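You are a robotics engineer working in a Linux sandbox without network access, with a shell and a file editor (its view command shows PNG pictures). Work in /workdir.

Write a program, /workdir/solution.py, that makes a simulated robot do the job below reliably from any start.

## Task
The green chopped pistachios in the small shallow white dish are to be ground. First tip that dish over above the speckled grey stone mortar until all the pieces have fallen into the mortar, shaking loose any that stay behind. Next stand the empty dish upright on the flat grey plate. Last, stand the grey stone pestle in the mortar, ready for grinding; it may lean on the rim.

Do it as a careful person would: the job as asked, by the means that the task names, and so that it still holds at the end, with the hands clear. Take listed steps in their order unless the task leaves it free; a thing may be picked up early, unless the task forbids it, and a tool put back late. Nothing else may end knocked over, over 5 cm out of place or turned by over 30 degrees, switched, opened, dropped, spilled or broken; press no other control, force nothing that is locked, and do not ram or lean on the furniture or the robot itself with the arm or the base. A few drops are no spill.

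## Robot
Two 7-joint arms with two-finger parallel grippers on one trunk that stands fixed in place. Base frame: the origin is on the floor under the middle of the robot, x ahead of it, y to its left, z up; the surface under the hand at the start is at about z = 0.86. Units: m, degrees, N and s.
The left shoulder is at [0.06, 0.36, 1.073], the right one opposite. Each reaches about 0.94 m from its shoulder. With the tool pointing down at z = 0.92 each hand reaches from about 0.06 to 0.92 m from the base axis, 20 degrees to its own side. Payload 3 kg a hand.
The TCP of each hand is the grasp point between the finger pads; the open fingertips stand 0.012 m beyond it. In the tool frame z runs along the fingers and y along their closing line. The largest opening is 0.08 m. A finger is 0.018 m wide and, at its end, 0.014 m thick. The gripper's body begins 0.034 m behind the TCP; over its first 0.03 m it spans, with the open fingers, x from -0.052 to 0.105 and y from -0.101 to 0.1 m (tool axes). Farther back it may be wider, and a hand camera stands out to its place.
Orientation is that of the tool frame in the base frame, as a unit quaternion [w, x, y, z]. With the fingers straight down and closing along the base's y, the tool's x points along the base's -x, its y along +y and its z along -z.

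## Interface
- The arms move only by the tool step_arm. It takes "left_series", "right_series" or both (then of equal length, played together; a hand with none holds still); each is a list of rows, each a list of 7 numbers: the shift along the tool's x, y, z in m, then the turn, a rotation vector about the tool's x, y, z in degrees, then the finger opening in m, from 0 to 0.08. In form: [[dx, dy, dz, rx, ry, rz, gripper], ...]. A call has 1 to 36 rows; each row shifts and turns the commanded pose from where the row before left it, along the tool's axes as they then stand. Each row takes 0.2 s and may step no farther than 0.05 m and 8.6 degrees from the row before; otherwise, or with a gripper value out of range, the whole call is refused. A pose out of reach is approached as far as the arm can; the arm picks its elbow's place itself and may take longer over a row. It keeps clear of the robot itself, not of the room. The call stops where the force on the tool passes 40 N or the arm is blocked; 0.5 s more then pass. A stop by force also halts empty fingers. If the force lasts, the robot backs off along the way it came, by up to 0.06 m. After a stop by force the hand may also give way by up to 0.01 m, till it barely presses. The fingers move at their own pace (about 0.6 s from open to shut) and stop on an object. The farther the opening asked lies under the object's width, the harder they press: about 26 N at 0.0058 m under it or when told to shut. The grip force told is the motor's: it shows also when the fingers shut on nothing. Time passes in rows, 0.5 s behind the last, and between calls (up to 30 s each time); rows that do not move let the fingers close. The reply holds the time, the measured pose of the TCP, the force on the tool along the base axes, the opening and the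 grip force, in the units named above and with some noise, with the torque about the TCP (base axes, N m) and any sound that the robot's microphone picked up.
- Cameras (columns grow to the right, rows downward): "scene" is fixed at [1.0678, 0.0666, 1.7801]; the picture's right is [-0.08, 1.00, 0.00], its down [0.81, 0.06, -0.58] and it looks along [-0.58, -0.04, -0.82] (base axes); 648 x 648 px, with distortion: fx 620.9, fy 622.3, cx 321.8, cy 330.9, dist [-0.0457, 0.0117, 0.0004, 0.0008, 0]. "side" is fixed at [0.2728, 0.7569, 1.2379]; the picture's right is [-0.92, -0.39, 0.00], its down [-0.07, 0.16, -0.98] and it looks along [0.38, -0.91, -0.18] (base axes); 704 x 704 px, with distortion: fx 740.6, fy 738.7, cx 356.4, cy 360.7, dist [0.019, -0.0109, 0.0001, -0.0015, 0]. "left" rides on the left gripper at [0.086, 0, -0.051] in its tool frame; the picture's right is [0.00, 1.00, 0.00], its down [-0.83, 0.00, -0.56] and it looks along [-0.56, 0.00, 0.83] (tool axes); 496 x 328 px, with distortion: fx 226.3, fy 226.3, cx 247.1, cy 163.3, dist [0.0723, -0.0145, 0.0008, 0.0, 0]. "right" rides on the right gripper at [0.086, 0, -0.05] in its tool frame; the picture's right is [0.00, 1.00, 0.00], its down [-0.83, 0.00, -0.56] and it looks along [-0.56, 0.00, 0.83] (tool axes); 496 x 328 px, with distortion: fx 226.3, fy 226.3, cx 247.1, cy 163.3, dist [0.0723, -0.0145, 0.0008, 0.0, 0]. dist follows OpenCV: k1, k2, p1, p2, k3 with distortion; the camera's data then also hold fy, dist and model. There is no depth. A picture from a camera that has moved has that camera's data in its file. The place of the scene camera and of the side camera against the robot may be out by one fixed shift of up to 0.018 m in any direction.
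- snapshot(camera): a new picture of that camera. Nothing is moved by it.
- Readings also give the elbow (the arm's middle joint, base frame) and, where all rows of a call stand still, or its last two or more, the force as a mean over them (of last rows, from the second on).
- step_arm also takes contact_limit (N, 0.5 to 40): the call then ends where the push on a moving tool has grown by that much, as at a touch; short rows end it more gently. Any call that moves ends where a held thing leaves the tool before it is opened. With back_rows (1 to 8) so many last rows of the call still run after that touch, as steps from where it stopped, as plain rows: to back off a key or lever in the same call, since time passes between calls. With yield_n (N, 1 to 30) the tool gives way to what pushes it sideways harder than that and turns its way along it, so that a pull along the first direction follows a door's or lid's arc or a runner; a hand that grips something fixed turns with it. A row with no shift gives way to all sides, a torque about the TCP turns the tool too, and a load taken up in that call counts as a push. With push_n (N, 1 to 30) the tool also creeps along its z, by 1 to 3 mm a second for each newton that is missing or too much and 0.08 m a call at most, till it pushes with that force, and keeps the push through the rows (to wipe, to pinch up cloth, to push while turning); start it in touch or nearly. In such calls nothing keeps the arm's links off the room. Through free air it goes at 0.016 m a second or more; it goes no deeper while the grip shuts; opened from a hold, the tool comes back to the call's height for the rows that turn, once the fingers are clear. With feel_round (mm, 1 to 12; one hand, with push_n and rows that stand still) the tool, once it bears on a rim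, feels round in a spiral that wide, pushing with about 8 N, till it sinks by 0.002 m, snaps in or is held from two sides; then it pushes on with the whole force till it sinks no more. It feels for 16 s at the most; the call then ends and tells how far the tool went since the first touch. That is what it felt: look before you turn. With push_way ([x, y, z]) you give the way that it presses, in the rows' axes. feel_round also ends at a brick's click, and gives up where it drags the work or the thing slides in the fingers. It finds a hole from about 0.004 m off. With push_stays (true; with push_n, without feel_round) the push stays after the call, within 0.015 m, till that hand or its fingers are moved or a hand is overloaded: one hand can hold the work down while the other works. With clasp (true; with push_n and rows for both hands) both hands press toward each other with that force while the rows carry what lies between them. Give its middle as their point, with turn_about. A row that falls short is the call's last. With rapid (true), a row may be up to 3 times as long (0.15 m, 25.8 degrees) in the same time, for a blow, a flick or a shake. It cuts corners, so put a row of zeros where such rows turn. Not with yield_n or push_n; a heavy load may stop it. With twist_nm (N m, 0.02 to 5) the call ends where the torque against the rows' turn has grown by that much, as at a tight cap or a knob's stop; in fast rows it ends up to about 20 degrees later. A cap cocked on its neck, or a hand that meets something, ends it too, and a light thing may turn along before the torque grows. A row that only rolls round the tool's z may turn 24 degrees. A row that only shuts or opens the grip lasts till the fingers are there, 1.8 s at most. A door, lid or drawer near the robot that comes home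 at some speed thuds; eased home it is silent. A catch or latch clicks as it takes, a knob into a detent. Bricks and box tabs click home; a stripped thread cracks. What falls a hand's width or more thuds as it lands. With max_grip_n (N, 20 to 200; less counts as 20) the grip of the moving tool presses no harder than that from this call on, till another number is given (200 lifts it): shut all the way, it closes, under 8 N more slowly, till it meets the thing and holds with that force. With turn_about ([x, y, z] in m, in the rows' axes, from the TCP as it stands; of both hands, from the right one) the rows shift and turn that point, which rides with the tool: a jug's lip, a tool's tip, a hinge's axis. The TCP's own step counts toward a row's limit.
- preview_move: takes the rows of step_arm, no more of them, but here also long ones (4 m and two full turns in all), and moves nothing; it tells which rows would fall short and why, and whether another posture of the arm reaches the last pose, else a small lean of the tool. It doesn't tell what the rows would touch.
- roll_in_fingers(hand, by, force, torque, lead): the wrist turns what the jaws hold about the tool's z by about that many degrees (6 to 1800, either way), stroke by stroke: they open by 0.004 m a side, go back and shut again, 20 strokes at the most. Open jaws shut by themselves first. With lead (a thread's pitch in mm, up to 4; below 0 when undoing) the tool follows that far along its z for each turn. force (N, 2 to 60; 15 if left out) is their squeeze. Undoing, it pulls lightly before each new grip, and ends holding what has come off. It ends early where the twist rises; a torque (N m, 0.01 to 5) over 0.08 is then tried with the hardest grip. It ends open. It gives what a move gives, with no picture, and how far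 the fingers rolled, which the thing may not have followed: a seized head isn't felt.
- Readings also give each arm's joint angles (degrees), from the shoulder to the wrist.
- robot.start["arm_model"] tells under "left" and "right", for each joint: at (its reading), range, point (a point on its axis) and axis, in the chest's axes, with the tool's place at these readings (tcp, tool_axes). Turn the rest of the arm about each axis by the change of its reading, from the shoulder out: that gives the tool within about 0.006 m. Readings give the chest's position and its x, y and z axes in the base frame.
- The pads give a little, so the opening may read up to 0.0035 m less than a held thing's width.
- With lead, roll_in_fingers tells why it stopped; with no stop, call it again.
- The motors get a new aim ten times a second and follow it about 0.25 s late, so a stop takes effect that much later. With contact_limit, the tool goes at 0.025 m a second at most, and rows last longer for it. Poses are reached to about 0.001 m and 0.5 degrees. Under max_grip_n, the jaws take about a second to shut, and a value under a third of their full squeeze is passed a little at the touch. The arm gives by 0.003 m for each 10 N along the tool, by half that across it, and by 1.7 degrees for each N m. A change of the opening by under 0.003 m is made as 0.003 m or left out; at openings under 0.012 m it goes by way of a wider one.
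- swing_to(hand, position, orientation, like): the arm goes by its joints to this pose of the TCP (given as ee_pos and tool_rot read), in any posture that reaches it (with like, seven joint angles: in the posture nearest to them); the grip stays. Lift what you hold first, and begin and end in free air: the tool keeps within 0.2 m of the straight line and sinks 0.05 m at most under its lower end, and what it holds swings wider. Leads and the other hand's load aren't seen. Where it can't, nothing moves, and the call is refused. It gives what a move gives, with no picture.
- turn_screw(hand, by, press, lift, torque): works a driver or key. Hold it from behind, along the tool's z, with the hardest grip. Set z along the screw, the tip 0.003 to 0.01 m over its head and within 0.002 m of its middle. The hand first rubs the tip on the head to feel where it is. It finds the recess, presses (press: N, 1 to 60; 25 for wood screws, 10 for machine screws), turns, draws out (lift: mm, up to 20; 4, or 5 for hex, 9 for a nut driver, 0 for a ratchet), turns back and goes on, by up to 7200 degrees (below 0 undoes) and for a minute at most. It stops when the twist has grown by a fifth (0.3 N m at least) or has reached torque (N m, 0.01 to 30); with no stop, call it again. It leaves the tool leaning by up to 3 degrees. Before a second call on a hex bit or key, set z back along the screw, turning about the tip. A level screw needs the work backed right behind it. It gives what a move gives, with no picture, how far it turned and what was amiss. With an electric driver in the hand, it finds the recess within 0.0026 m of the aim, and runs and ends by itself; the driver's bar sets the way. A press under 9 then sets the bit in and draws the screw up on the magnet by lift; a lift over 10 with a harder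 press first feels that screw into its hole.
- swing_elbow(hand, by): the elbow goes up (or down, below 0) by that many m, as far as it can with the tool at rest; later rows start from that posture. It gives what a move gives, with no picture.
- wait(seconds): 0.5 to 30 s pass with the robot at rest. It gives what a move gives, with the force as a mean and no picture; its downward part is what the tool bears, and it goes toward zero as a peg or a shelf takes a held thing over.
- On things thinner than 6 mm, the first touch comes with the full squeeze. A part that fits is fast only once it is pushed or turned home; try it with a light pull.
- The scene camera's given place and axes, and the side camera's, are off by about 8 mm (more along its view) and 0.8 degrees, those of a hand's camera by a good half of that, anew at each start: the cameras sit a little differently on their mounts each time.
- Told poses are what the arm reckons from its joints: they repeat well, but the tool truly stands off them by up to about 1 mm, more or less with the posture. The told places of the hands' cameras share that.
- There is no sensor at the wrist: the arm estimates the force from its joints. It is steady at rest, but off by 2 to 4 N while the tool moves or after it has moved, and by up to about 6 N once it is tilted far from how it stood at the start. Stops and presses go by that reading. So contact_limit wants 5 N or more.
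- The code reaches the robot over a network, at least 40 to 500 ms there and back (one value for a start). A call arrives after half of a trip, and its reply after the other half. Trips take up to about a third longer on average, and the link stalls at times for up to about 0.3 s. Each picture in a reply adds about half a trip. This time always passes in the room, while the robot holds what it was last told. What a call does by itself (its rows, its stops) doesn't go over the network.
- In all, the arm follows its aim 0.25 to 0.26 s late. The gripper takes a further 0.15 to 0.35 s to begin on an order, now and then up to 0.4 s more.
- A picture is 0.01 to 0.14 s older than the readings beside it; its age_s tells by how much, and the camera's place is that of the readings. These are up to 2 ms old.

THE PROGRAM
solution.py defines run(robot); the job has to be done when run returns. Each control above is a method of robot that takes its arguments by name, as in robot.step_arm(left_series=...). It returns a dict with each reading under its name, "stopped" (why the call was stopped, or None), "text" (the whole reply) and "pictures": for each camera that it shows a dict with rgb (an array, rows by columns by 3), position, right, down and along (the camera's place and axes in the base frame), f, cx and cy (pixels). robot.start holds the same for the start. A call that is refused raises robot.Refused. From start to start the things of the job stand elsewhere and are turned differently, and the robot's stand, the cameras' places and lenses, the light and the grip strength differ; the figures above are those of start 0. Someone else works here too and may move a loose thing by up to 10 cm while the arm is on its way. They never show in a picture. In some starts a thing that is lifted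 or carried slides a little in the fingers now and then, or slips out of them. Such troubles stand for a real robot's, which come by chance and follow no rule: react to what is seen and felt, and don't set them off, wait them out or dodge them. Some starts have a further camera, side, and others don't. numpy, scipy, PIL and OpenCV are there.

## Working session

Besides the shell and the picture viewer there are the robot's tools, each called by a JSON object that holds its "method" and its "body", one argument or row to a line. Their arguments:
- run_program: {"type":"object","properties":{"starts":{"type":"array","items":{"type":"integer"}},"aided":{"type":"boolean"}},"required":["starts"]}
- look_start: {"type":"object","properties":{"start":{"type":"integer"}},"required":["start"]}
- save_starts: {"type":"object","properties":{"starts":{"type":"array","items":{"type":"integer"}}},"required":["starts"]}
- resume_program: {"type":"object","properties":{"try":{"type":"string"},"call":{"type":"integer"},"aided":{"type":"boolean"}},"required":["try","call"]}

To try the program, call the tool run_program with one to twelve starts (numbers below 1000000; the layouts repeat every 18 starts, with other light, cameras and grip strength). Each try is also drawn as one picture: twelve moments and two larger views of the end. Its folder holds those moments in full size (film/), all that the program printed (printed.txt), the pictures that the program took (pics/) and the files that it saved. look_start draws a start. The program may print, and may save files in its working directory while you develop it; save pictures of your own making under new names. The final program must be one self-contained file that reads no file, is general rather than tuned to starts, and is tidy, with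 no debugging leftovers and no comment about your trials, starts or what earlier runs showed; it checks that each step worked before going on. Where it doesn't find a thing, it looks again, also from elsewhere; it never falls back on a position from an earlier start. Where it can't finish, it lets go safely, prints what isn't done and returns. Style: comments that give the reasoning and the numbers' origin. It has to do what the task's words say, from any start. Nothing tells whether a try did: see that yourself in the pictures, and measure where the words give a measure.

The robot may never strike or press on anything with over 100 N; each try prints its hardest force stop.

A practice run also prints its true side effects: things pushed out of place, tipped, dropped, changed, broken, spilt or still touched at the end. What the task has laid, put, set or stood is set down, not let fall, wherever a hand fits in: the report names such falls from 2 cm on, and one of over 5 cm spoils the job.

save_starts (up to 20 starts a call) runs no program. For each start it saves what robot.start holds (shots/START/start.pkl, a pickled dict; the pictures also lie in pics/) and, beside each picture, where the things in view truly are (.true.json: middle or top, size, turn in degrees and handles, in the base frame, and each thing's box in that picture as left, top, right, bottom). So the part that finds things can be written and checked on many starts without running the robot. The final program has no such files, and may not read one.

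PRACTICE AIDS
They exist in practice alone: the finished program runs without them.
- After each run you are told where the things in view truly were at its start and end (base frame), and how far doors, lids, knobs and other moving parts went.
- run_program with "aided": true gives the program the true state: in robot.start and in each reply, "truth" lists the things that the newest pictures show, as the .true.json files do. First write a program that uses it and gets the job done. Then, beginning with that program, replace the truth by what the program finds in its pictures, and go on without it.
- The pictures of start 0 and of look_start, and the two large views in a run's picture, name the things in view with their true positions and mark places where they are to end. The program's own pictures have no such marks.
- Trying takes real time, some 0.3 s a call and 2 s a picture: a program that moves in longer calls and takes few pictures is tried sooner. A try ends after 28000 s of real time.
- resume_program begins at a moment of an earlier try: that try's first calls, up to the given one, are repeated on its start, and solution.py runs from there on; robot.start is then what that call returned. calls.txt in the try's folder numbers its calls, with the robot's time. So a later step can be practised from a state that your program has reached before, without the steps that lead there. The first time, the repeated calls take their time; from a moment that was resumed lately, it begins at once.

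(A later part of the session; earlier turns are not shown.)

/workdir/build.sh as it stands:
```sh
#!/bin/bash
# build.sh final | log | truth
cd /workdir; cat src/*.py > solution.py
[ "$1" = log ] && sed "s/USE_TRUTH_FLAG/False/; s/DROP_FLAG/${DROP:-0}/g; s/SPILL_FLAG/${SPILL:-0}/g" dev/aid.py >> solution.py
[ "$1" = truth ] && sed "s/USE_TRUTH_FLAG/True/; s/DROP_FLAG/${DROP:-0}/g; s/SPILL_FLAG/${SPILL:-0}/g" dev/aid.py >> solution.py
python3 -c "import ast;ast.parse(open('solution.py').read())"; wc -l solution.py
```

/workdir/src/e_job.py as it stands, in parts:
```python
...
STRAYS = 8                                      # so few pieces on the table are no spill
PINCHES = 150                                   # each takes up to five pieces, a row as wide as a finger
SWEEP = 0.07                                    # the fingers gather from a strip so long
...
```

```bash
cd /workdir; cat src/d_paths.py; cat src/a_head.py
```

```text
# ---------------------------------------------------------------- grips and paths

# A path is a row of key poses of the held thing (or of the empty tool) in the frame of the thing it leads to.
# The functions give many paths that are all the same to the task, but not to the arm.
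YAWS = spin(UP, np.arange(0.0, 360, 15))[:, None]
# Level moves that a lying pestle may be given, in its own frame: a shift, and a turn about where it balances.
LEVEL = shift(X * PESTLE_BALANCE) @ spin(Y, -PESTLE_SLOPE)
SLIDES = combine(LEVEL, shift([0 * X, *[length * way for length in (0.06, 0.12) for way in heading(np.arange(0.0, 360, 30))]]),
                 spin(UP, [0, 35, -35, 70, -70]), inv(LEVEL))[1:]
DRAGS = shift([length * way for length in (0.06, 0.12, 0.18) for way in heading(np.arange(0.0, 360, 30))])      # and the dish

# Tipping: (angle, the lip's place ahead of the mortar's middle, its height over the rim).  The lip stays as low
# as the foot of the dish, and later the palm, allow, and a little short because the pieces fall forward.
TIPPING = np.array([(0, 0.030, 0.065), (25, 0.015, 0.045), (50, 0.0, 0.032), (70, -0.008, 0.025), (90, -0.010, 0.025),
                    (105, -0.010, 0.040), (118, -0.008, 0.054), (128, -0.005, 0.070)])
FALLING = 4                                     # index of the first angle on the way to which pieces may fall
PESTLE_SWING = 70                               # so far its weight turns the pestle in a light pinch
PESTLE_LEAN = 22                                # off plumb: under 19 the bulb slides off the wall, over 26 it may skid
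SWING_ERROR = 12                                # the swing is seen no better than this


def back(distance):
    """A step back along the fingers."""
    return shift(UP * -distance)


def reaching(grip):
    """Tool poses over the thing, just short of it, and on it."""
    return [grip @ back(0.135), grip @ back(0.04), grip]


def liftings(grip):
    return YAWS @ np.array([*reaching(grip), shift(UP * 0.03) @ grip])


def draggings(grip, slides):
    return np.array([[*reaching(grip), *between(grip, end, [0.5, 1])] for end in slides @ grip])


def swung(grip, angle=PESTLE_SWING):
    """The grip once the pestle has swung about its knob."""
    return shift(X * PESTLE_KNOB) @ spin(Y, angle) @ shift(X * -PESTLE_KNOB) @ grip


def raisings(grip):
    """The fingers lift the thin end in an arc about the bulb, till the pestle is plumb.

    At first the bulb stays on the table and the pestle turns in the pinch.  For the rest, where its weight has
    little lever, it hangs free and the hand turns with it.
    """
    rise, lift = np.array([(15, 0), (30, 0), (45, 0.001), (58, 0.003), (PESTLE_SWING, 0.010), (90 + PESTLE_SLOPE, 0.020)]).T
    return np.array([[*reaching(grip), *shift(np.outer(lift, UP)) @ spin(Y, -rise) @ swung(grip, rise.clip(max=PESTLE_SWING))]])


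def uprootings(grip):
    return spin(X, np.arange(0.0, 360, 30))[:, None] @ np.array([*reaching(grip), shift(X * 0.02) @ grip])


def squared(grip):
    """The grip once jaws that stood askew to the lying pestle have shut, and turned it."""
    return pose(turn(UP, 90 - bearing(grip[:3, 1]) % 180) @ grip[:3, :3], grip[:3, 3])


def slidings(grip, slides):
    """The pestle is eased off the table by 3 mm and drawn along."""
    ease = shift(UP * 0.003)
    return np.array([[*reaching(grip), *ease @ between(grip, end, [0, 0.5, 1]), end] for end in slides @ squared(grip)])


class Hold(NamedTuple):
    """A way to take a thing."""
    name: str
    grips: np.ndarray                           # tool poses in the thing's frame; the first is the ideal
    paths: Callable                             # from a grip to the tool paths that take the thing with it
    opening: float                              # on the way in and out
    widths: tuple                               # what a good grip reads; the pads give by up to 0.003
    squeeze: float = FULL_SQUEEZE
    settled: Callable = np.asarray              # from a grip to what it has become when the thing is carried
    slides: np.ndarray = None                   # the moves to choose from, if it is only to be drawn over the table


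# The dish is wider than the jaws open, so they pinch its wall, leaning as the wall does.  With the TCP level with
# the rim the inner fingertip ends just over the bend to the floor.  A sideways lean adds reach.  The lightest
# squeeze is ample for so light a dish, and jolts the pieces least should the pinch give and catch again.
BY_RIM = Hold('dish', combine(shift([-DISH_R, 0, 0.0015]), spin(Y, -DISH_WALL), spin(UP, [90, -90]), DOWN,
                              [back(-0.0018), spin(Y, -18), spin(Y, 18)]), liftings, 0.018, (0.0012, 0.0055), LIGHT_SQUEEZE)
# The wall has 14 flats.  On a flat the pinch reads 0.0028 and lets the dish slide; astride the edge between two
# it reads 0.0043 and holds far better.
FLAT, ON_FLAT, ASTRIDE = 360 / 14, 0.0032, 0.0038
# To draw the dish over the table, any pinch on its near half will do, even with a piece or the bend in it.
BY_NEAR_SIDE = Hold('dish', combine(spin(UP, [0, 30, -30, 60, -60, 90, -90]), BY_RIM.grips), draggings, BY_RIM.opening,
                    (0.0012, 0.012), LIGHT_SQUEEZE, slides=DRAGS)
# Taken by the knob, the pestle (3 N) pulls with 0.2 N m.  The lightest pinch holds about a third of that, so it
# works as a hinge in which the bulb stays down.  The fingertips pass 0.002 to 0.005 m over the table.  A hand that
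# leans toward the bulb has to have its camera on the other side.
BY_THIN_END = Hold('pestle', combine(shift([PESTLE_KNOB - 0.007, 0, 0.0015]),
                                     [*combine(spin(Y, [0, 8, 16, 24]), spin(UP, [180, 0])), *spin(Y, [-8, -15]) @ spin(UP, 180)],
                                     DOWN), raisings, 0.056, (0.021, 0.033), LIGHT_SQUEEZE, swung)
# A pestle that stands on end is taken from above.
BY_TOP = Hold('pestle', combine(shift(X * (PESTLE_KNOB + 0.001)), spin(Y, [90, 70, 110]), DOWN), uprootings, 0.066, (0.021, 0.033))
# If the thin end is too far off, or too near the mortar for the palm, the pestle is first moved by another part.
BY_ANY_PART = Hold('pestle', combine(shift([(PESTLE_BALANCE, 0, 0.005), (0.005, 0, 0.003)]), spin(UP, [0, 25, -25]),
                                     spin(Y, [0, 12, -12]), spin(X, [0, 9, -9]), spin(UP, [180, 0]), DOWN),
                   slidings, 0.066, (0.021, 0.042), settled=squared, slides=SLIDES)
NEARBY = {'dish': BY_NEAR_SIDE, 'pestle': BY_ANY_PART}
# The wrist is 0.21 m behind the TCP, so a lean of 40 degrees adds 0.13 m of reach; at 45 the palm would touch the table.
# Jaws that come askew to the pestle need to open wider.
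FAR_PINCHES = combine(spin(UP, [30, -30, 60, -60, 90, -90]), BY_RIM.grips[[0, 3]], back(0.003), spin(Y, [30, -30, 40, -40]))
FAR_GRASPS = combine(shift([(PESTLE_BALANCE, 0, 0.005), (0.005, 0, 0.003), (0.105, 0, 0.004)]),
                     spin(UP, [0, 25, -25, 45, -45, 180, 155, 205, 135, 225]), spin(Y, [25, 40]), DOWN)
FROM_AFAR = {'dish': BY_NEAR_SIDE._replace(grips=np.concatenate([BY_NEAR_SIDE.grips, FAR_PINCHES])),
             'pestle': BY_ANY_PART._replace(grips=np.concatenate([BY_ANY_PART.grips, FAR_GRASPS]), opening=0.076)}


def pourings():
    """The lip opposite the grip goes down: no finger is in the way, and the weight does not twist the pinch."""
    angle, ahead, height = TIPPING.T
    return YAWS @ shift(np.outer(ahead, X) + np.outer(MORTAR_H + height, UP)) @ spin(Y, angle) @ shift(X * -DISH_R)


def settings(height=0.0, short=0.0):
    """The dish comes from the side of the grip down on a surface at this height, so much short of the middle."""
    return YAWS @ shift([(-short - 0.03, 0, height + 0.12), (-short, 0, height + 0.016), (-short, 0, height)]) @ RESTING['dish']


def platings():
    """The plate's floor is flat to 0.055 m from its middle, so the foot may stand 0.02 m off it to spare reach."""
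    return np.concatenate([settings(PLATE_FLOOR), settings(PLATE_FLOOR, 0.02)])


def standings():
    """The pestle goes plumb into the bore, leans till its shaft lies on the rim, and slides down to the floor.

    The hand leans less than that, and the rim turns the pestle the rest of the way in the pinch: so no gap is left,
    through which it would fall and kick the bulb away.  It may lean either way in that hinge, and to spare reach it
    may lean already as it goes in, with room to swing back.
    """
    leant = leaning(PESTLE_LEAN) @ shift(np.outer([0.018, 0], X)) @ swung(pose(), -SWING_ERROR)
    bulbs = np.outer([MORTAR_H + 0.025 + BULB, MORTAR_FLOOR + 0.03 + BULB], UP)
    paths = [YAWS @ np.concatenate([pose(turn(Y, lean - 90), bulbs - X * room), leant]) for lean, room in ((0, 0), (PESTLE_LEAN, 0.012))]
    return np.concatenate([path @ spin(X, roll) for path in paths for roll in (0, 180)])


def pickings():
    """Open fingers come down on the table round a spot.  They stay 0.001 m over it: on it, they would jam on thin pieces.

    Leaning adds reach, but then only a corner of each fingertip sweeps the table, so that corner has to pass the spot.
    """
    tools = combine(YAWS, shift(UP * 0.013), spin(Y, [0, 15, -15]), DOWN)
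    tools[:, :2, 3] += 0.012 * tools[:, :2, 2]
    tools[:, 2, 3] += PAD[0] * np.abs(tools[:, 2, 0])
    return np.stack(reaching(tools), 1)


def makeshift(paths):
    """A cost for each path, by how far it departs from the first in the thing's tilt at the start and place at the end."""
    return 0.15 * angle_between(paths[:, 0, 2, :3], paths[0, 0, 2, :3]) + 25 * norm(paths[:, -1, :2, 3], axis=1)


def lookouts(distances, slants):
    """Tool poses from which the camera has the origin in its line of sight."""
    return combine(YAWS[::2], spin(Y, slants), shift(np.outer(distances, UP)), spin(Y, SIGHT_ANGLE), spin(UP, 180), DOWN,
                   shift(-CAMERA))[:, None]
"""Tip the pistachios into the mortar, stand the dish on the plate, stand the pestle in the mortar.

The things are found by fitting their known shapes to the pictures.  Every move is chosen among many
candidates by a model of the arm, and every step is checked by sight or touch before the next begins.
Lengths are in m, angles in degrees, places in the base frame unless said otherwise.
"""
import contextlib
import copy
import itertools
from functools import cached_property
from typing import Callable, NamedTuple

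import cv2
import numpy as np
from numpy.linalg import inv, norm
from scipy import ndimage
from scipy.spatial.distance import cdist
from scipy.spatial.transform import Rotation

# ---------------------------------------------------------------- the things, as measured in pictures

TABLE = 0.86                                    # height of the table top, from the robot's data
AREA = ((0.35, 1.10), (-0.62, 0.62))            # x and y range of the table top that the hands reach
DISH_R, DISH_H = 0.0413, 0.0295                 # crest of the dish's rim: radius, height over its foot
DISH_RINGS = np.array([(0.0420, 0.0), (0.0425, -0.001), (0.0405, -0.0095), (0.0355, -0.0185), (0.025, -0.0295)])
DISH_WALL = 16                                  # the upper wall leans outward by this much
MORTAR_R, MORTAR_H, MORTAR_BORE = 0.065, 0.090, 0.049
MORTAR_FLOOR = 0.024                            # inner floor over the table
MORTAR_RINGS = np.array([(0.064, 0.0875), (0.065, 0.078), (0.0632, 0.058), (0.0557, 0.036), (0.041, 0.002)])
PLATE_R, PLATE_H, PLATE_FLOOR = 0.0995, 0.019, 0.006
# The pestle is 0.151 long.  As a chain of balls: (distance from the middle of its bulb, radius).
PESTLE_BALLS = np.array([(0.000, 0.0190), (0.009, 0.0193), (0.021, 0.0180), (0.033, 0.0160), (0.045, 0.0143),
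                         (0.057, 0.0135), (0.069, 0.0135), (0.081, 0.0138), (0.093, 0.0142), (0.105, 0.0146),
                         (0.118, 0.0143)])
BULB = 0.0195                                   # height of the bulb's middle over what it rests on
PESTLE_MIDDLE, PESTLE_BALANCE = 0.0565, 0.048   # from the bulb to half its length, and to where it balances
PESTLE_KNOB = 0.122                             # from the bulb to the thickest place of the thin end
PESTLE_SLOPE = 2.4                              # a lying pestle's axis dips so much toward the thin end

PIECE = 0.0037                                  # a piece of pistachio is so wide

PAD = (0.009, 0.0108, -0.0042, 0.0095)          # a dark finger pad: half width, z of its tip and back, thickness

X, Y, UP = np.eye(3)


# ---------------------------------------------------------------- geometry

def unit(v):
    return v / np.maximum(norm(v, axis=-1, keepdims=True), 1e-9)


def dot(a, b):
    return np.sum(a * b, axis=-1, keepdims=True)


def heading(angle):
    """Level unit vector(s) at this angle from the base's x."""
    a = np.radians(angle)
    return np.stack([np.cos(a), np.sin(a), np.zeros_like(a)], -1)


def bearing(v):
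    return np.degrees(np.arctan2(v[..., 1], v[..., 0]))


def turn(axis, angle):
    """Rotation matrix (or matrices) about an axis, by Rodrigues' formula."""
    cross = np.cross(np.eye(3), unit(np.asarray(axis, float))[..., None, :])
    angle = np.radians(angle)[..., None, None]
    return np.eye(3) + np.sin(angle) * cross + (1 - np.cos(angle)) * (cross @ cross)


def angle_between(a, b):
    return np.degrees(np.arccos(np.clip(dot(unit(a), unit(b))[..., 0], -1, 1)))


def on_table(xy, height=0.0):
    xy = np.asarray(xy, float)[..., :2]
    return np.concatenate([xy, np.full(xy.shape[:-1] + (1,), TABLE + height)], -1)


def apart(a, b):
    """Level distance."""
    return norm(np.asarray(a)[..., :2] - np.asarray(b)[..., :2], axis=-1)


def lattice(*axes):
    return np.stack(np.meshgrid(*axes, indexing='ij'), -1).reshape(-1, len(axes))


def ramp(x, zero, one):
    return np.clip((x - zero) / (one - zero), 0, 1)


def pose(rotation=np.eye(3), position=(0.0, 0.0, 0.0)):
    """4 x 4 transform(s); the arguments broadcast."""
    matrix = np.zeros(np.broadcast_shapes(np.shape(rotation)[:-2], np.shape(position)[:-1]) + (4, 4))
    matrix[..., :3, :3], matrix[..., :3, 3], matrix[..., 3, 3] = rotation, position, 1
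    return matrix


def shift(position):
    return pose(position=position)


def spin(axis, angle):
    return pose(turn(axis, angle))


def carried(transform, points):
    """Points (n x 3) as moved by the transform(s)."""
    return points @ np.swapaxes(transform[..., :3, :3], -1, -2) + transform[..., None, :3, 3]


def rotation_vector(matrix):
    return Rotation.from_matrix(matrix[..., :3, :3]).as_rotvec(degrees=True)


def between(start, end, fractions):
    """Poses on the straight way from one pose to another."""
    fractions = np.asarray(fractions)[:, None]
    turned = Rotation.from_rotvec(fractions * rotation_vector(inv(start) @ end), degrees=True).as_matrix()
    return pose(start[:3, :3] @ turned, start[:3, 3] + fractions * (end - start)[:3, 3])


def twist(matrix):
    """The part of a rotation that is about the z axis."""
    return np.degrees(np.arctan2(matrix[..., 1, 0] - matrix[..., 0, 1], matrix[..., 0, 0] + matrix[..., 1, 1]))


def combine(*choices):
    """All products that take one transform from each choice."""
    products = np.eye(4)[None]
    for choice in choices:
        products = (products[:, None] @ np.reshape(choice, (-1, 4, 4))).reshape(-1, 4, 4)
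    return products


# Each thing has a frame.  Mortar and plate: at the middle of the foot.  Dish: at the middle of the rim, with x
# away from the grip.  Pestle: in the bulb, with x along the shaft.  At rest they lie so over their spot:
RESTING = {'mortar': pose(), 'plate': pose(), 'dish': shift(UP * DISH_H),
           'pestle': shift([-PESTLE_MIDDLE, 0, BULB]) @ spin(Y, PESTLE_SLOPE)}
# Upright cylinders that enclose them: (x, y, z of the top, radius).
COLUMNS = {'mortar': np.array([(0, 0, MORTAR_H, MORTAR_R)]), 'plate': np.array([(0, 0, PLATE_H, PLATE_R)]),
           'dish': np.array([(0, 0, 0, DISH_R + 0.001)]), 'pestle': PESTLE_BALLS @ [(1, 0, 0, 0), (0, 0, 1, 1)]}
DEPTHS = {'mortar': MORTAR_H, 'plate': PLATE_H, 'dish': DISH_H, 'pestle': 2 * BULB}


def hull(name, place):
    """Points round a thing's columns, whose hull covers it."""
    tops, radii = COLUMNS[name][:, :3], COLUMNS[name][:, 3]
    rings = (tops[:, None] + heading(np.arange(0.0, 360, 30)) * (radii[:, None, None] + 0.006)).reshape(-1, 3)
    return carried(place, np.concatenate([rings + UP * 0.004, rings - UP * (DEPTHS[name] + 0.004)]))


def leaning(lean):
    """The pestle in the mortar's frame: bulb on the floor, and shaft so far off plumb against the edge of the bore."""
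    angle = np.radians(lean)
    height = MORTAR_FLOOR + BULB
    offset = MORTAR_BORE - (MORTAR_H - height) * np.tan(angle) - PESTLE_BALLS[:, 1].min() / np.cos(angle)
    return pose(turn(Y, np.subtract(lean, 90)), np.multiply.outer(offset, X) + UP * height)
```

```bash
cd /workdir; sed -i 's/^PINCHES = 150                                   #/PINCHES = 80                                    #/' src/e_job.py; grep -n "^PINCHES" src/e_job.py; ./build.sh truth; export OMP_NUM_THREADS=1; nproc; time python3 dev/fake.py q 0 1 2 3 4 5 6 7 8 9 10 11 12 13 14 15 16 17 2>&1 | tail -40
```

```text
348:PINCHES = 80                                    # each takes up to five pieces, a row as wide as a finger
1875 solution.py
1
pestle lean 46 radial 46
t=74.9 == 5 cpu 4.6 sim 75 ['no slide dish: cost 1.5', 'no slide pestle: cost 3.0']
t=74.9 t=74.9 The job is done.
pestle lean 46 radial 46
t=95.7 == 6 cpu 12.5 sim 96 ['no slide dish: cost 1.9', 'slide pestle gain 3: cost 20.1 -> 0.3 [0.82 0.23] -> [0.73 0.16]', 'no slide pestle: cost 0.3']
t=95.7 t=95.7 The job is done.
pestle lean 46 radial 46
t=91.4 == 7 cpu 11.5 sim 91 ['no slide dish: cost 0.6', 'slide pestle gain 3: cost 27.8 -> 2.1 [0.91 0.35] -> [0.8 0.3]', 'no slide pestle: cost 2.0']
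t=91.4 t=91.4 The job is done.
pestle lean 46 radial 46
t=93.3 == 8 cpu 9.1 sim 93 ['no slide dish: cost 0.3', 'slide pestle gain 3: cost 3.8 -> 0.4 [0.64 0.17] -> [0.62 0.15]', 'no slide pestle: cost 0.4']
t=93.3 t=93.3 The job is done.
pestle lean 46 radial 46
t=94.1 == 9 cpu 9.8 sim 94 ['no slide dish: cost 2.6', 'slide pestle gain 3: cost 16.5 -> 0.4 [0.59 0.39] -> [0.7  0.29]', 'no slide pestle: cost 0.4']
t=94.1 t=94.1 The job is done.
pestle lean 46 radial 46
t=98.7 == 10 cpu 13.1 sim 99 ['slide dish gain 3: cost 10.3 -> 0.4 [0.92 0.28] -> [0.82 0.22]', 'no slide dish: cost 0.4', 'slide pestle gain 3: cost 21.4 -> 0.9 [0.69 0.1 ] -> [0
t=98.7 t=98.7 The job is done.
pestle lean 46 radial 46
t=102.9 == 11 cpu 14.3 sim 103 ['slide dish gain 3: cost 6.4 -> 2.2 [0.86 0.22] -> [0.8  0.22]', 'no slide dish: cost 2.2', 'slide pestle gain 3: cost 20.2 -> 0.6 [0.64 0.19] -> [0.
t=102.9 t=102.9 The job is done.
pestle lean 46 radial 46
t=104.7 == 12 cpu 10.2 sim 105 ['slide dish gain 3: cost 10.4 -> 1.1 [0.92 0.23] -> [0.74 0.23]', 'no slide dish: cost 1.1', 'slide pestle gain 3: cost 7.2 -> 0.6 [0.77 0.32] -> [0.
t=104.7 t=104.7 The job is done.
pestle lean 46 radial 46
t=87.4 == 13 cpu 9.4 sim 87 ['no slide dish: cost 0.2', 'slide pestle gain 3: cost 15.3 -> 1.7 [0.57 0.43] -> [0.66 0.35]', 'no slide pestle: cost 1.7']
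t=87.4 t=87.4 The job is done.
pestle lean 46 radial 46
t=75.9 == 14 cpu 4.6 sim 76 ['no slide dish: cost 0.3', 'no slide pestle: cost 0.8']
t=75.9 t=75.9 The job is done.
pestle lean 46 radial 46
t=110.1 == 15 cpu 11.5 sim 110 ['slide dish gain 3: cost 9.5 -> 0.3 [0.91 0.29] -> [0.73 0.29]', 'no slide dish: cost 0.3', 'slide pestle gain 3: cost 16.4 -> 0.7 [0.58 0.43] -> [0.
t=110.1 t=110.1 The job is done.
pestle lean 46 radial 46
t=95.0 == 16 cpu 11.8 sim 95 ['no slide dish: cost 3.2', 'slide pestle gain 3: cost 29.2 -> 2.9 [0.72 0.27] -> [0.72 0.27]', 'no slide pestle: cost 2.9']
t=95.0 t=95.0 The job is done.
pestle lean 46 radial 46
t=94.4 == 17 cpu 11.7 sim 94 ['no slide dish: cost 0.5', 'slide pestle gain 3: cost 21.4 -> 0.4 [0.73 0.3 ] -> [0.72 0.19]', 'no slide pestle: cost 0.4']
t=94.4 t=94.4 The job is done.
pestle lean 46 radial 46
real	3m11.126s
user	3m5.162s
sys	0m1.195s
```

```bash
cd /workdir; cat src/c_arm.py; python3 -m pyflakes --version 2>/dev/null
```

```text
# ---------------------------------------------------------------- the arms

# The hand as balls (x, y, z, radius) in the tool frame, from the gripper's data and the arm's looks.
FINGER = np.array([(0, 0.007, 0.003, 0.010), (0, 0.009, -0.010, 0.011), (0, 0.018, -0.026, 0.012)])
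FINGERS = 2 * len(FINGER)
GAP = lattice((-0.012, 0.012), (-0.006, 0.006), (-0.006, 0.014))      # a box round what the shut fingertips may hold
HAND = np.array([(0, y, -0.066, 0.033) for y in (-0.072, -0.036, 0, 0.036, 0.072)]
                + [(0, -0.086, -0.050, 0.017), (0, 0.086, -0.050, 0.017), (-0.034, 0, -0.054, 0.024),
                   (0.090, 0, -0.059, 0.026), (0.050, 0, -0.080, 0.016),                      # camera and its stalk
                   (0, 0, -0.130, 0.070), (0, 0, -0.190, 0.055), (0, 0, -0.250, 0.052)])      # wrist
# The forearm: (share of the way from wrist to elbow, offset toward the robot's middle, radius).
FOREARM = np.array([(0, -0.005, 0.055), (0, 0.075, 0.058), (0.22, 0.080, 0.045), (0.45, 0.045, 0.065),
                    (0.70, 0, 0.070), (1, 0, 0.100)])

CAMERA, WRIST = np.array([0.086, 0, -0.051]), np.array([0, 0, -0.21])
SIGHT_ANGLE = -28                               # about the tool's y: the middle of the view that the fingers leave free
SIGHT = turn(Y, SIGHT_ANGLE) @ UP
EASY_REACH = 0.74                               # from shoulder to wrist; the arm is straight at 0.80
DOWN = pose(np.diag([-1.0, 1.0, -1.0]))         # the tool pointing straight down
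OPEN = 0.08
BRISK, STEADY, GENTLE, FEELING = (0.045, 8.2), (0.02, 6), (0.006, 3), (0.003, 3)     # paces: m and degrees a row of 0.2 s
LIGHT_SQUEEZE, FULL_SQUEEZE = 20, 200           # N; the least and the greatest limit that the grip takes
TOUCH = 7                                       # N; the force reading is off by up to 4 N while the arm moves


class Trouble(Exception):
    """A step did not go as planned.  It is tried again from what can then be seen."""


class BadGrip(Trouble):
    """What is held has to be put down and taken anew."""


class OutOfReach(BadGrip):
    """No arm can get there as things stand."""


class Failure(Exception):
    """The job cannot be finished."""


class Arm:
    """One arm: a model of it to plan with, and its moves."""

    def __init__(self, robot, side):
        self.robot, self.side = robot, side
        model = robot.start['arm_model'][side]
        chest = pose(np.transpose(robot.start['chest axes']), robot.start['chest position'])
        self.axes = unit(model['axis'] @ chest[:3, :3].T)
        self.points = carried(chest, np.array(model['point']))
        self.tool = chest @ pose(Rotation.from_matrix(np.transpose(model['tool_axes'])).as_matrix(), model['tcp'])
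        self.zero = np.array(model['at'])
        self.low, self.high = np.array(model['range']).T
        # The arm is stretched where joint 4 reads 26, and the wrist loses a freedom where joint 6 reads 0.
        self.low[[3, 5]] = 27, 6
        self.shoulder = self.points[0]
        self.inward = -np.sign(self.shoulder[1])
        self.note(robot.start)
        self.aim = self.pose                    # rows count from the commanded pose, not the measured one
        self.opening = min(self.width, OPEN)
        self.rest = self.pose
        self.aside = shift(self.shoulder + [0.24, -0.34 * self.inward, 0.20]) @ DOWN
        self.camera_shift = np.zeros(3)

    def note(self, reply):
        quaternion = np.roll(reply[self.side + '_tool_rot'], -1)
        self.pose = pose(Rotation.from_quat(quaternion).as_matrix(), reply[self.side + '_ee_pos'])
        self.joints = np.array(reply[self.side + '_joint angles'])
        self.width = reply[self.side + '_width']

    def links(self, joints):
        """How each link has moved since the start, for joint angles (..., 7)."""
        rotations = turn(self.axes, joints - self.zero)
        steps = pose(rotations, self.points - (rotations @ self.points[..., None])[..., 0])
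        return np.stack(list(itertools.accumulate(np.moveaxis(steps, -3, 0), np.matmul)), -3)

    def solve(self, goals, joints, rounds):
        """Joint angles for tool poses by damped least squares, and how far each misses (0.2 m count as 1 rad).

        Joint 3 stays, and so the elbow stays up; the real arm, which may also swing its elbow, can do no less.
        """
        for _ in range(rounds):
            links = self.links(joints)
            tool = links[:, -1] @ self.tool
            miss = np.hstack([(goals - tool)[:, :3, 3], 0.2 * np.radians(rotation_vector(goals @ inv(tool)))])
            axes = (links[..., :3, :3] @ self.axes[..., None])[..., 0]
            levers = tool[:, None, :3, 3] - carried(links, self.points[:, None])[..., 0, :]
            effect = np.concatenate([np.cross(axes, levers), 0.2 * axes], -1)
            effect[:, 2] = 0
            step = np.degrees(effect @ np.linalg.solve(np.swapaxes(effect, 1, 2) @ effect + 1e-4 * np.eye(6), miss[..., None]))[..., 0]
            joints = joints + step / np.maximum(np.abs(step).max(1, keepdims=True) / 25, 1)
            joints[:, :6] = np.clip(joints[:, :6], self.low[:6], self.high[:6])
        return joints, norm(miss, axis=1)

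    def postures(self, paths, joints=None):
        """Joint angles along tool paths (n x k poses), and a cost for each that grows near the joints' limits."""
        if joints is None:
            joints = np.tile(self.zero * [1, 1, 0, 1, 0, 1, 1], (len(paths), 1))
            seed = self.links(joints[:1])[0, -1] @ self.tool
            joints[:, 6] += twist(inv(seed) @ paths[:, 0]) * np.sign(self.axes[6] @ self.tool[:3, 2])
            joints, _ = self.solve(paths[:, 0], joints, 10)
            middle = (self.low[6] + self.high[6]) / 2
            joints[:, 6] = (joints[:, 6] - middle + 180) % 360 - 180 + middle
        else:
            joints = np.tile(joints, (len(paths), 1))
        postures, costs = [], np.zeros(len(paths))
        for goals in np.swapaxes(paths, 0, 1):
            joints, miss = self.solve(goals, joints, 7)
            margin = np.minimum(joints - self.low, self.high - joints).min(1)
            costs = np.maximum(costs, np.where((miss > 0.001) | (margin < 0), np.inf, np.exp(-margin.clip(0) / 15) + 3 * np.exp(-margin.clip(0) / 8)))
            postures.append(joints)
        return np.stack(postures, 1), costs

    def balls(self, joints, opening):
        """The hand and forearm as centres (..., m, 3) and radii (m); the fingers come first."""
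        finger = FINGER + [0, opening / 2, 0, 0]
        hand = np.concatenate([finger, finger * [1, -1, 1, 1], HAND])
        links = self.links(joints)
        elbow = carried(links[..., 3, :, :], self.points[3:4])
        wrist = carried(links[..., 4, :, :], self.points[5:6])
        inward = links[..., 4, None, :3, :3] @ self.axes[5] * self.inward
        forearm = wrist + FOREARM[:, :1] * (elbow - wrist) + FOREARM[:, 1:2] * inward
        return (np.concatenate([carried(links[..., 6, :, :] @ self.tool, hand[:, :3]), forearm], -2),
                np.concatenate([hand[:, 3], FOREARM[:, 2]]))

    def body(self):
        """The balls as the arm now stands; the measured pose takes the model's error out."""
        centres, radii = self.balls(self.joints, self.width)
        return carried(self.pose @ inv(self.links(self.joints)[-1] @ self.tool), centres), radii

    def raised(self, place, height):
        """A pose brought up to a height, and as much nearer as eases an arm that is close to being stretched."""
        rise = UP * max(height - place[2, 3], 0)
        wrist = carried(place, WRIST[None])[0] - self.shoulder
        level = np.sqrt(max(norm(wrist) - 0.012, EASY_REACH) ** 2 - (wrist + rise)[2] ** 2)
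        return shift(rise - unit(wrist * [1, 1, 0]) * max(norm(wrist[:2]) - level, 0)) @ place

    def ways_to(self, goal, height):
        """Ways to a pose, at no less than a height unless it is right by.

        They turn about the vertical in either sense: the first two evenly, the others late, when a tipped hand is righted.
        """
        right_by = apart(goal[:3, 3], self.aim[:3, 3]) < 0.02 and norm(rotation_vector(goal @ inv(self.aim))) < 15
        start, end = [place if right_by else self.raised(place, height) for place in (self.aim, goal)]
        fractions = np.linspace(0, 1, 10)
        short = twist(end @ inv(start))
        ways = []
        for lateness, angle in itertools.product((1, 3), (short, short - np.copysign(360, short))):
            way = between(start, pose(turn(UP, -angle) @ end[:3, :3], end[:3, 3]), fractions)
            way[:, :3, :3] = turn(UP, angle * fractions ** lateness) @ way[:, :3, :3]
            ways.append(way)
        return np.array(ways)

    def rows(self, poses):
        steps = inv(np.concatenate([[self.aim], poses[:-1]])) @ poses
        return {self.side + '_series': np.column_stack([steps[:, :3, 3], rotation_vector(steps), np.full(len(steps), self.opening)]).tolist()}

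    def reaches(self, poses):
        """The robot's own word on a path."""
        try:
            return 'fall short' not in self.robot.preview_move(**self.rows(poses))['text']
        except self.robot.Refused:
            return False

    def play(self, poses, **options):
        """One row for each pose; gives the reason if the arm did not get through them."""
        try:
            reply = self.robot.step_arm(**self.rows(poses), **options)
        except self.robot.Refused as refusal:
            return str(refusal)
        self.note(reply)
        # Poses are reached to about 0.001 m and 0.5 degrees; a greater miss means that the aim is not known.
        miss = max(norm((self.pose - poses[-1])[:3, 3]) / 0.0015, norm(rotation_vector(inv(self.pose) @ poses[-1])))
        self.aim = poses[-1] if miss < 1 and not reply['stopped'] else self.pose
        return reply['stopped'] or ('it fell short' if miss > 5 else None)

    def move(self, keys, pace, **options):
        """Go through key poses in straight lines, at one pace or at one for each; gives the reason if the arm was stopped."""
        keys = np.array([self.aim, *np.reshape(keys, (-1, 4, 4))])
        steps = inv(keys[:-1]) @ keys[1:]
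        rows = np.cumsum([0, *np.max(np.transpose(norm([steps[:, :3, 3], rotation_vector(steps)], axis=2)) / pace + 1e-6, 1)])
        marks = np.interp(np.linspace(0, rows[-1], int(np.ceil(rows[-1] - 0.02)) + 1)[1:], rows, range(len(keys)))
        poses = [between(keys[int(mark)], keys[int(np.ceil(mark))], [mark % 1])[0] for mark in marks]
        for first in range(0, len(poses), 36):
            stopped = self.play(np.array(poses[first:first + 36]), **options)
            if stopped:
                return stopped
        return None

    def go(self, keys, pace, **options):
        stopped = self.move(keys, pace, **options)
        if stopped:
            raise Trouble(f'the {self.side} arm stopped: {stopped}')

    def grip(self, opening, **options):
        self.opening = opening
        self.play(self.aim[None], **options)

    def at_home(self):
        return np.abs(self.aim - self.rest).max() < 0.02

    def swing_home(self):
        """Back to the pose and posture of the start, from high enough for the swing to sink and stray."""
        if not self.at_home():
            self.move(self.raised(self.aim, 1.16), STEADY)
        if not self.at_home() and self.pose[2, 3] > 1.12:
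            start = self.robot.start
            with contextlib.suppress(self.robot.Refused):
                self.note(self.robot.swing_to(hand=self.side, position=start[self.side + '_ee_pos'],
                                              orientation=start[self.side + '_tool_rot'], like=self.zero.tolist()))
                self.aim = self.pose
```

```bash
cd /workdir; cp -r src /tmp/src_061; ./build.sh final
```

```text
1742 solution.py
```

{"method": "run_program", "body": {
  "starts": [200,201,202]
}}

```text
start 200: the program ran to its end; ended at 144 s after 98 calls; force stops 0; side effects: none; picture: runs/061_start200/film.png
truly, at the start (base frame, m): dish of chopped pistachios middle [0.871, 0.272, 0.875], turned 4.0 degrees; mortar middle [0.602, 0.093, 0.905], turned 108.0 degrees; side plate middle [0.652, -0.226, 0.87], turned -101.0 degrees; pestle middle [0.581, 0.333, 0.879], turned -28.0 degrees; mortar top [0.602, 0.093, 0.884], turned 108.0 degrees
truly, at the end (base frame, m): dish of chopped pistachios middle [0.652, -0.223, 0.881], turned -67.0 degrees; mortar middle [0.602, 0.093, 0.905], turned 108.0 degrees; side plate middle [0.652, -0.226, 0.87], turned -101.0 degrees; pestle middle [0.571, 0.11, 0.956], turned -30.0 degrees; mortar top [0.602, 0.093, 0.884], turned 108.0 degrees
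truly, parts that move: kitchen scale tare button slides from 0 (shut) to 2 (open) mm: -0 at the start, -0 to -0 on the way, -0 at the end; utensil drawer slides from 0 (shut) to 340 (open) mm: 0 at the start, 0 to 0 on the way, 0 at the end
The job is done.

start 201: the program ran to its end; ended at 184 s after 101 calls; force stops 0; side effects: none; picture: runs/061_start201/film.png
truly, at the start (base frame, m): dish of chopped pistachios middle [0.85, 0.273, 0.875], turned -162.0 degrees; mortar middle [0.74, 0.001, 0.905], turned -70.0 degrees; side plate middle [0.55, -0.383, 0.87], turned -101.0 degrees; pestle middle [0.555, 0.139, 0.879], turned 59.0 degrees; mortar top [0.74, 0.001, 0.884], turned -70.0 degrees
truly, at the end (base frame, m): dish of chopped pistachios middle [0.549, -0.386, 0.881], turned -88.0 degrees; mortar middle [0.74, 0.001, 0.905], turned -70.0 degrees; side plate middle [0.55, -0.383, 0.87], turned -101.0 degrees; pestle middle [0.704, -0.018, 0.955], turned 29.0 degrees; mortar top [0.74, 0.001, 0.884], turned -70.0 degrees
truly, parts that move: kitchen scale tare button slides from 0 (shut) to 2 (open) mm: -0 at the start, -0 to -0 on the way, -0 at the end; utensil drawer slides from 0 (shut) to 340 (open) mm: 0 at the start, 0 to 0 on the way, 0 at the end
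The job is done.

start 202: the program ran to its end; ended at 207 s after 110 calls; force stops 0; side effects: none; picture: runs/061_start202/film.png
truly, at the start (base frame, m): dish of chopped pistachios middle [0.667, 0.215, 0.875], turned -106.0 degrees; mortar middle [0.666, -0.002, 0.905], turned -156.0 degrees; side plate middle [0.569, -0.244, 0.87], turned 74.0 degrees; pestle middle [0.834, 0.261, 0.879], turned 39.0 degrees; mortar top [0.666, -0.002, 0.884], turned -156.0 degrees
truly, at the end (base frame, m): dish of chopped pistachios middle [0.566, -0.241, 0.881], turned -78.0 degrees; mortar middle [0.666, -0.002, 0.905], turned -156.0 degrees; side plate middle [0.569, -0.244, 0.87], turned 74.0 degrees; pestle middle [0.639, -0.027, 0.956], turned 40.0 degrees; mortar top [0.666, -0.002, 0.884], turned -156.0 degrees
truly, parts that move: kitchen scale tare button slides from 0 (shut) to 2 (open) mm: -0 at the start, -0 to -0 on the way, -0 at the end; utensil drawer slides from 0 (shut) to 340 (open) mm: 0 at the start, 0 to 0 on the way, 0 at the end
Trying again: the pestle is no longer where it was.
The job is done.
```

View /workdir/runs/061_start200/film.png

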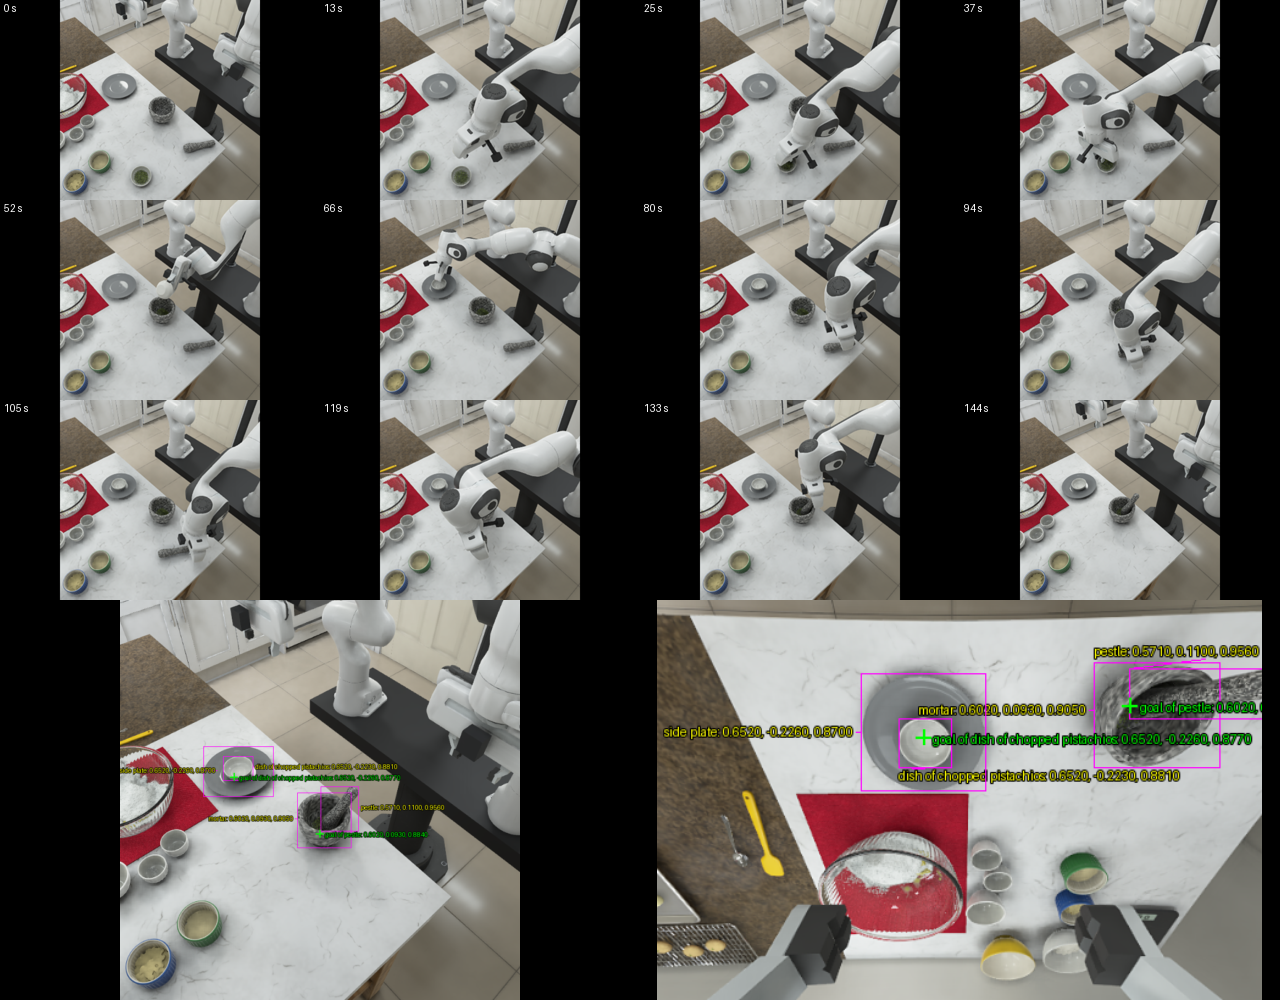

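```bash
cd /workdir; ls runs/061_start200 runs/061_start200/film; ls runs/061_start200/pics | tail -30; cat runs/061_start200/calls.txt | cut -c1-150 | tail -60
```

```text
runs/061_start200:
calls.txt
film
film.png
pics
printed.txt
solution.py

runs/061_start200/film:
00_0s.png
01_13s.png
02_25s.png
03_37s.png
04_52s.png
05_66s.png
06_80s.png
07_94s.png
08_105s.png
09_119s.png
10_133s.png
11_144s.png
082_left.json
082_left.png
085_left.json
085_left.png
092_left.json
092_left.png
096_left.json
096_left.png
099_left.json
099_left.png
106_left.json
106_left.png
107_right.json
107_right.png
112_left.json
112_left.png
113_right.json
113_right.png
114_left.json
114_left.png
115_right.json
115_right.png
116_left.json
116_left.png
117_right.json
117_right.png
118_left.json
118_left.png
119_right.json
119_right.png
39 62.7 s step_arm
40 64.8 s step_arm
41 65.9 s step_arm
42 67.5 s step_arm
43 68.8 s step_arm
44 68.9 s snapshot
45 69.4 s snapshot
46 69.5 s snapshot
47 74.6 s preview_move
48 74.7 s preview_move
49 80.2 s step_arm
50 81.8 s step_arm
51 81.9 s snapshot
52 83.8 s step_arm
53 83.8 s snapshot
54 85.0 s step_arm
55 87.2 s step_arm
56 89.2 s step_arm
57 94.0 s step_arm
58 95.2 s step_arm
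59 96.7 s step_arm
60 98.3 s step_arm
61 98.3 s snapshot
62 98.5 s snapshot
63 99.3 s preview_move
64 99.4 s preview_move
65 101.3 s step_arm
66 103.2 s step_arm
67 103.2 s snapshot
68 105.2 s step_arm
69 105.2 s snapshot
70 106.4 s step_arm
71 108.6 s step_arm
72 111.1 s step_arm
73 118.7 s step_arm
74 118.8 s snapshot
75 120.1 s step_arm
76 120.3 s preview_move
77 122.5 s step_arm
78 122.5 s snapshot
79 126.0 s step_arm
80 126.0 s snapshot
81 129.4 s step_arm
82 131.7 s step_arm
83 132.9 s step_arm
84 134.4 s step_arm
85 135.4 s step_arm
86 135.4 s snapshot
87 135.6 s snapshot
88 137.4 s step_arm
89 138.9 s swing_to
90 141.8 s swing_to
91 141.8 s snapshot
92 141.9 s snapshot
93 142.3 s snapshot
94 142.4 s snapshot
95 142.8 s snapshot
96 142.9 s snapshot
97 143.5 s snapshot
98 143.7 s snapshot
```

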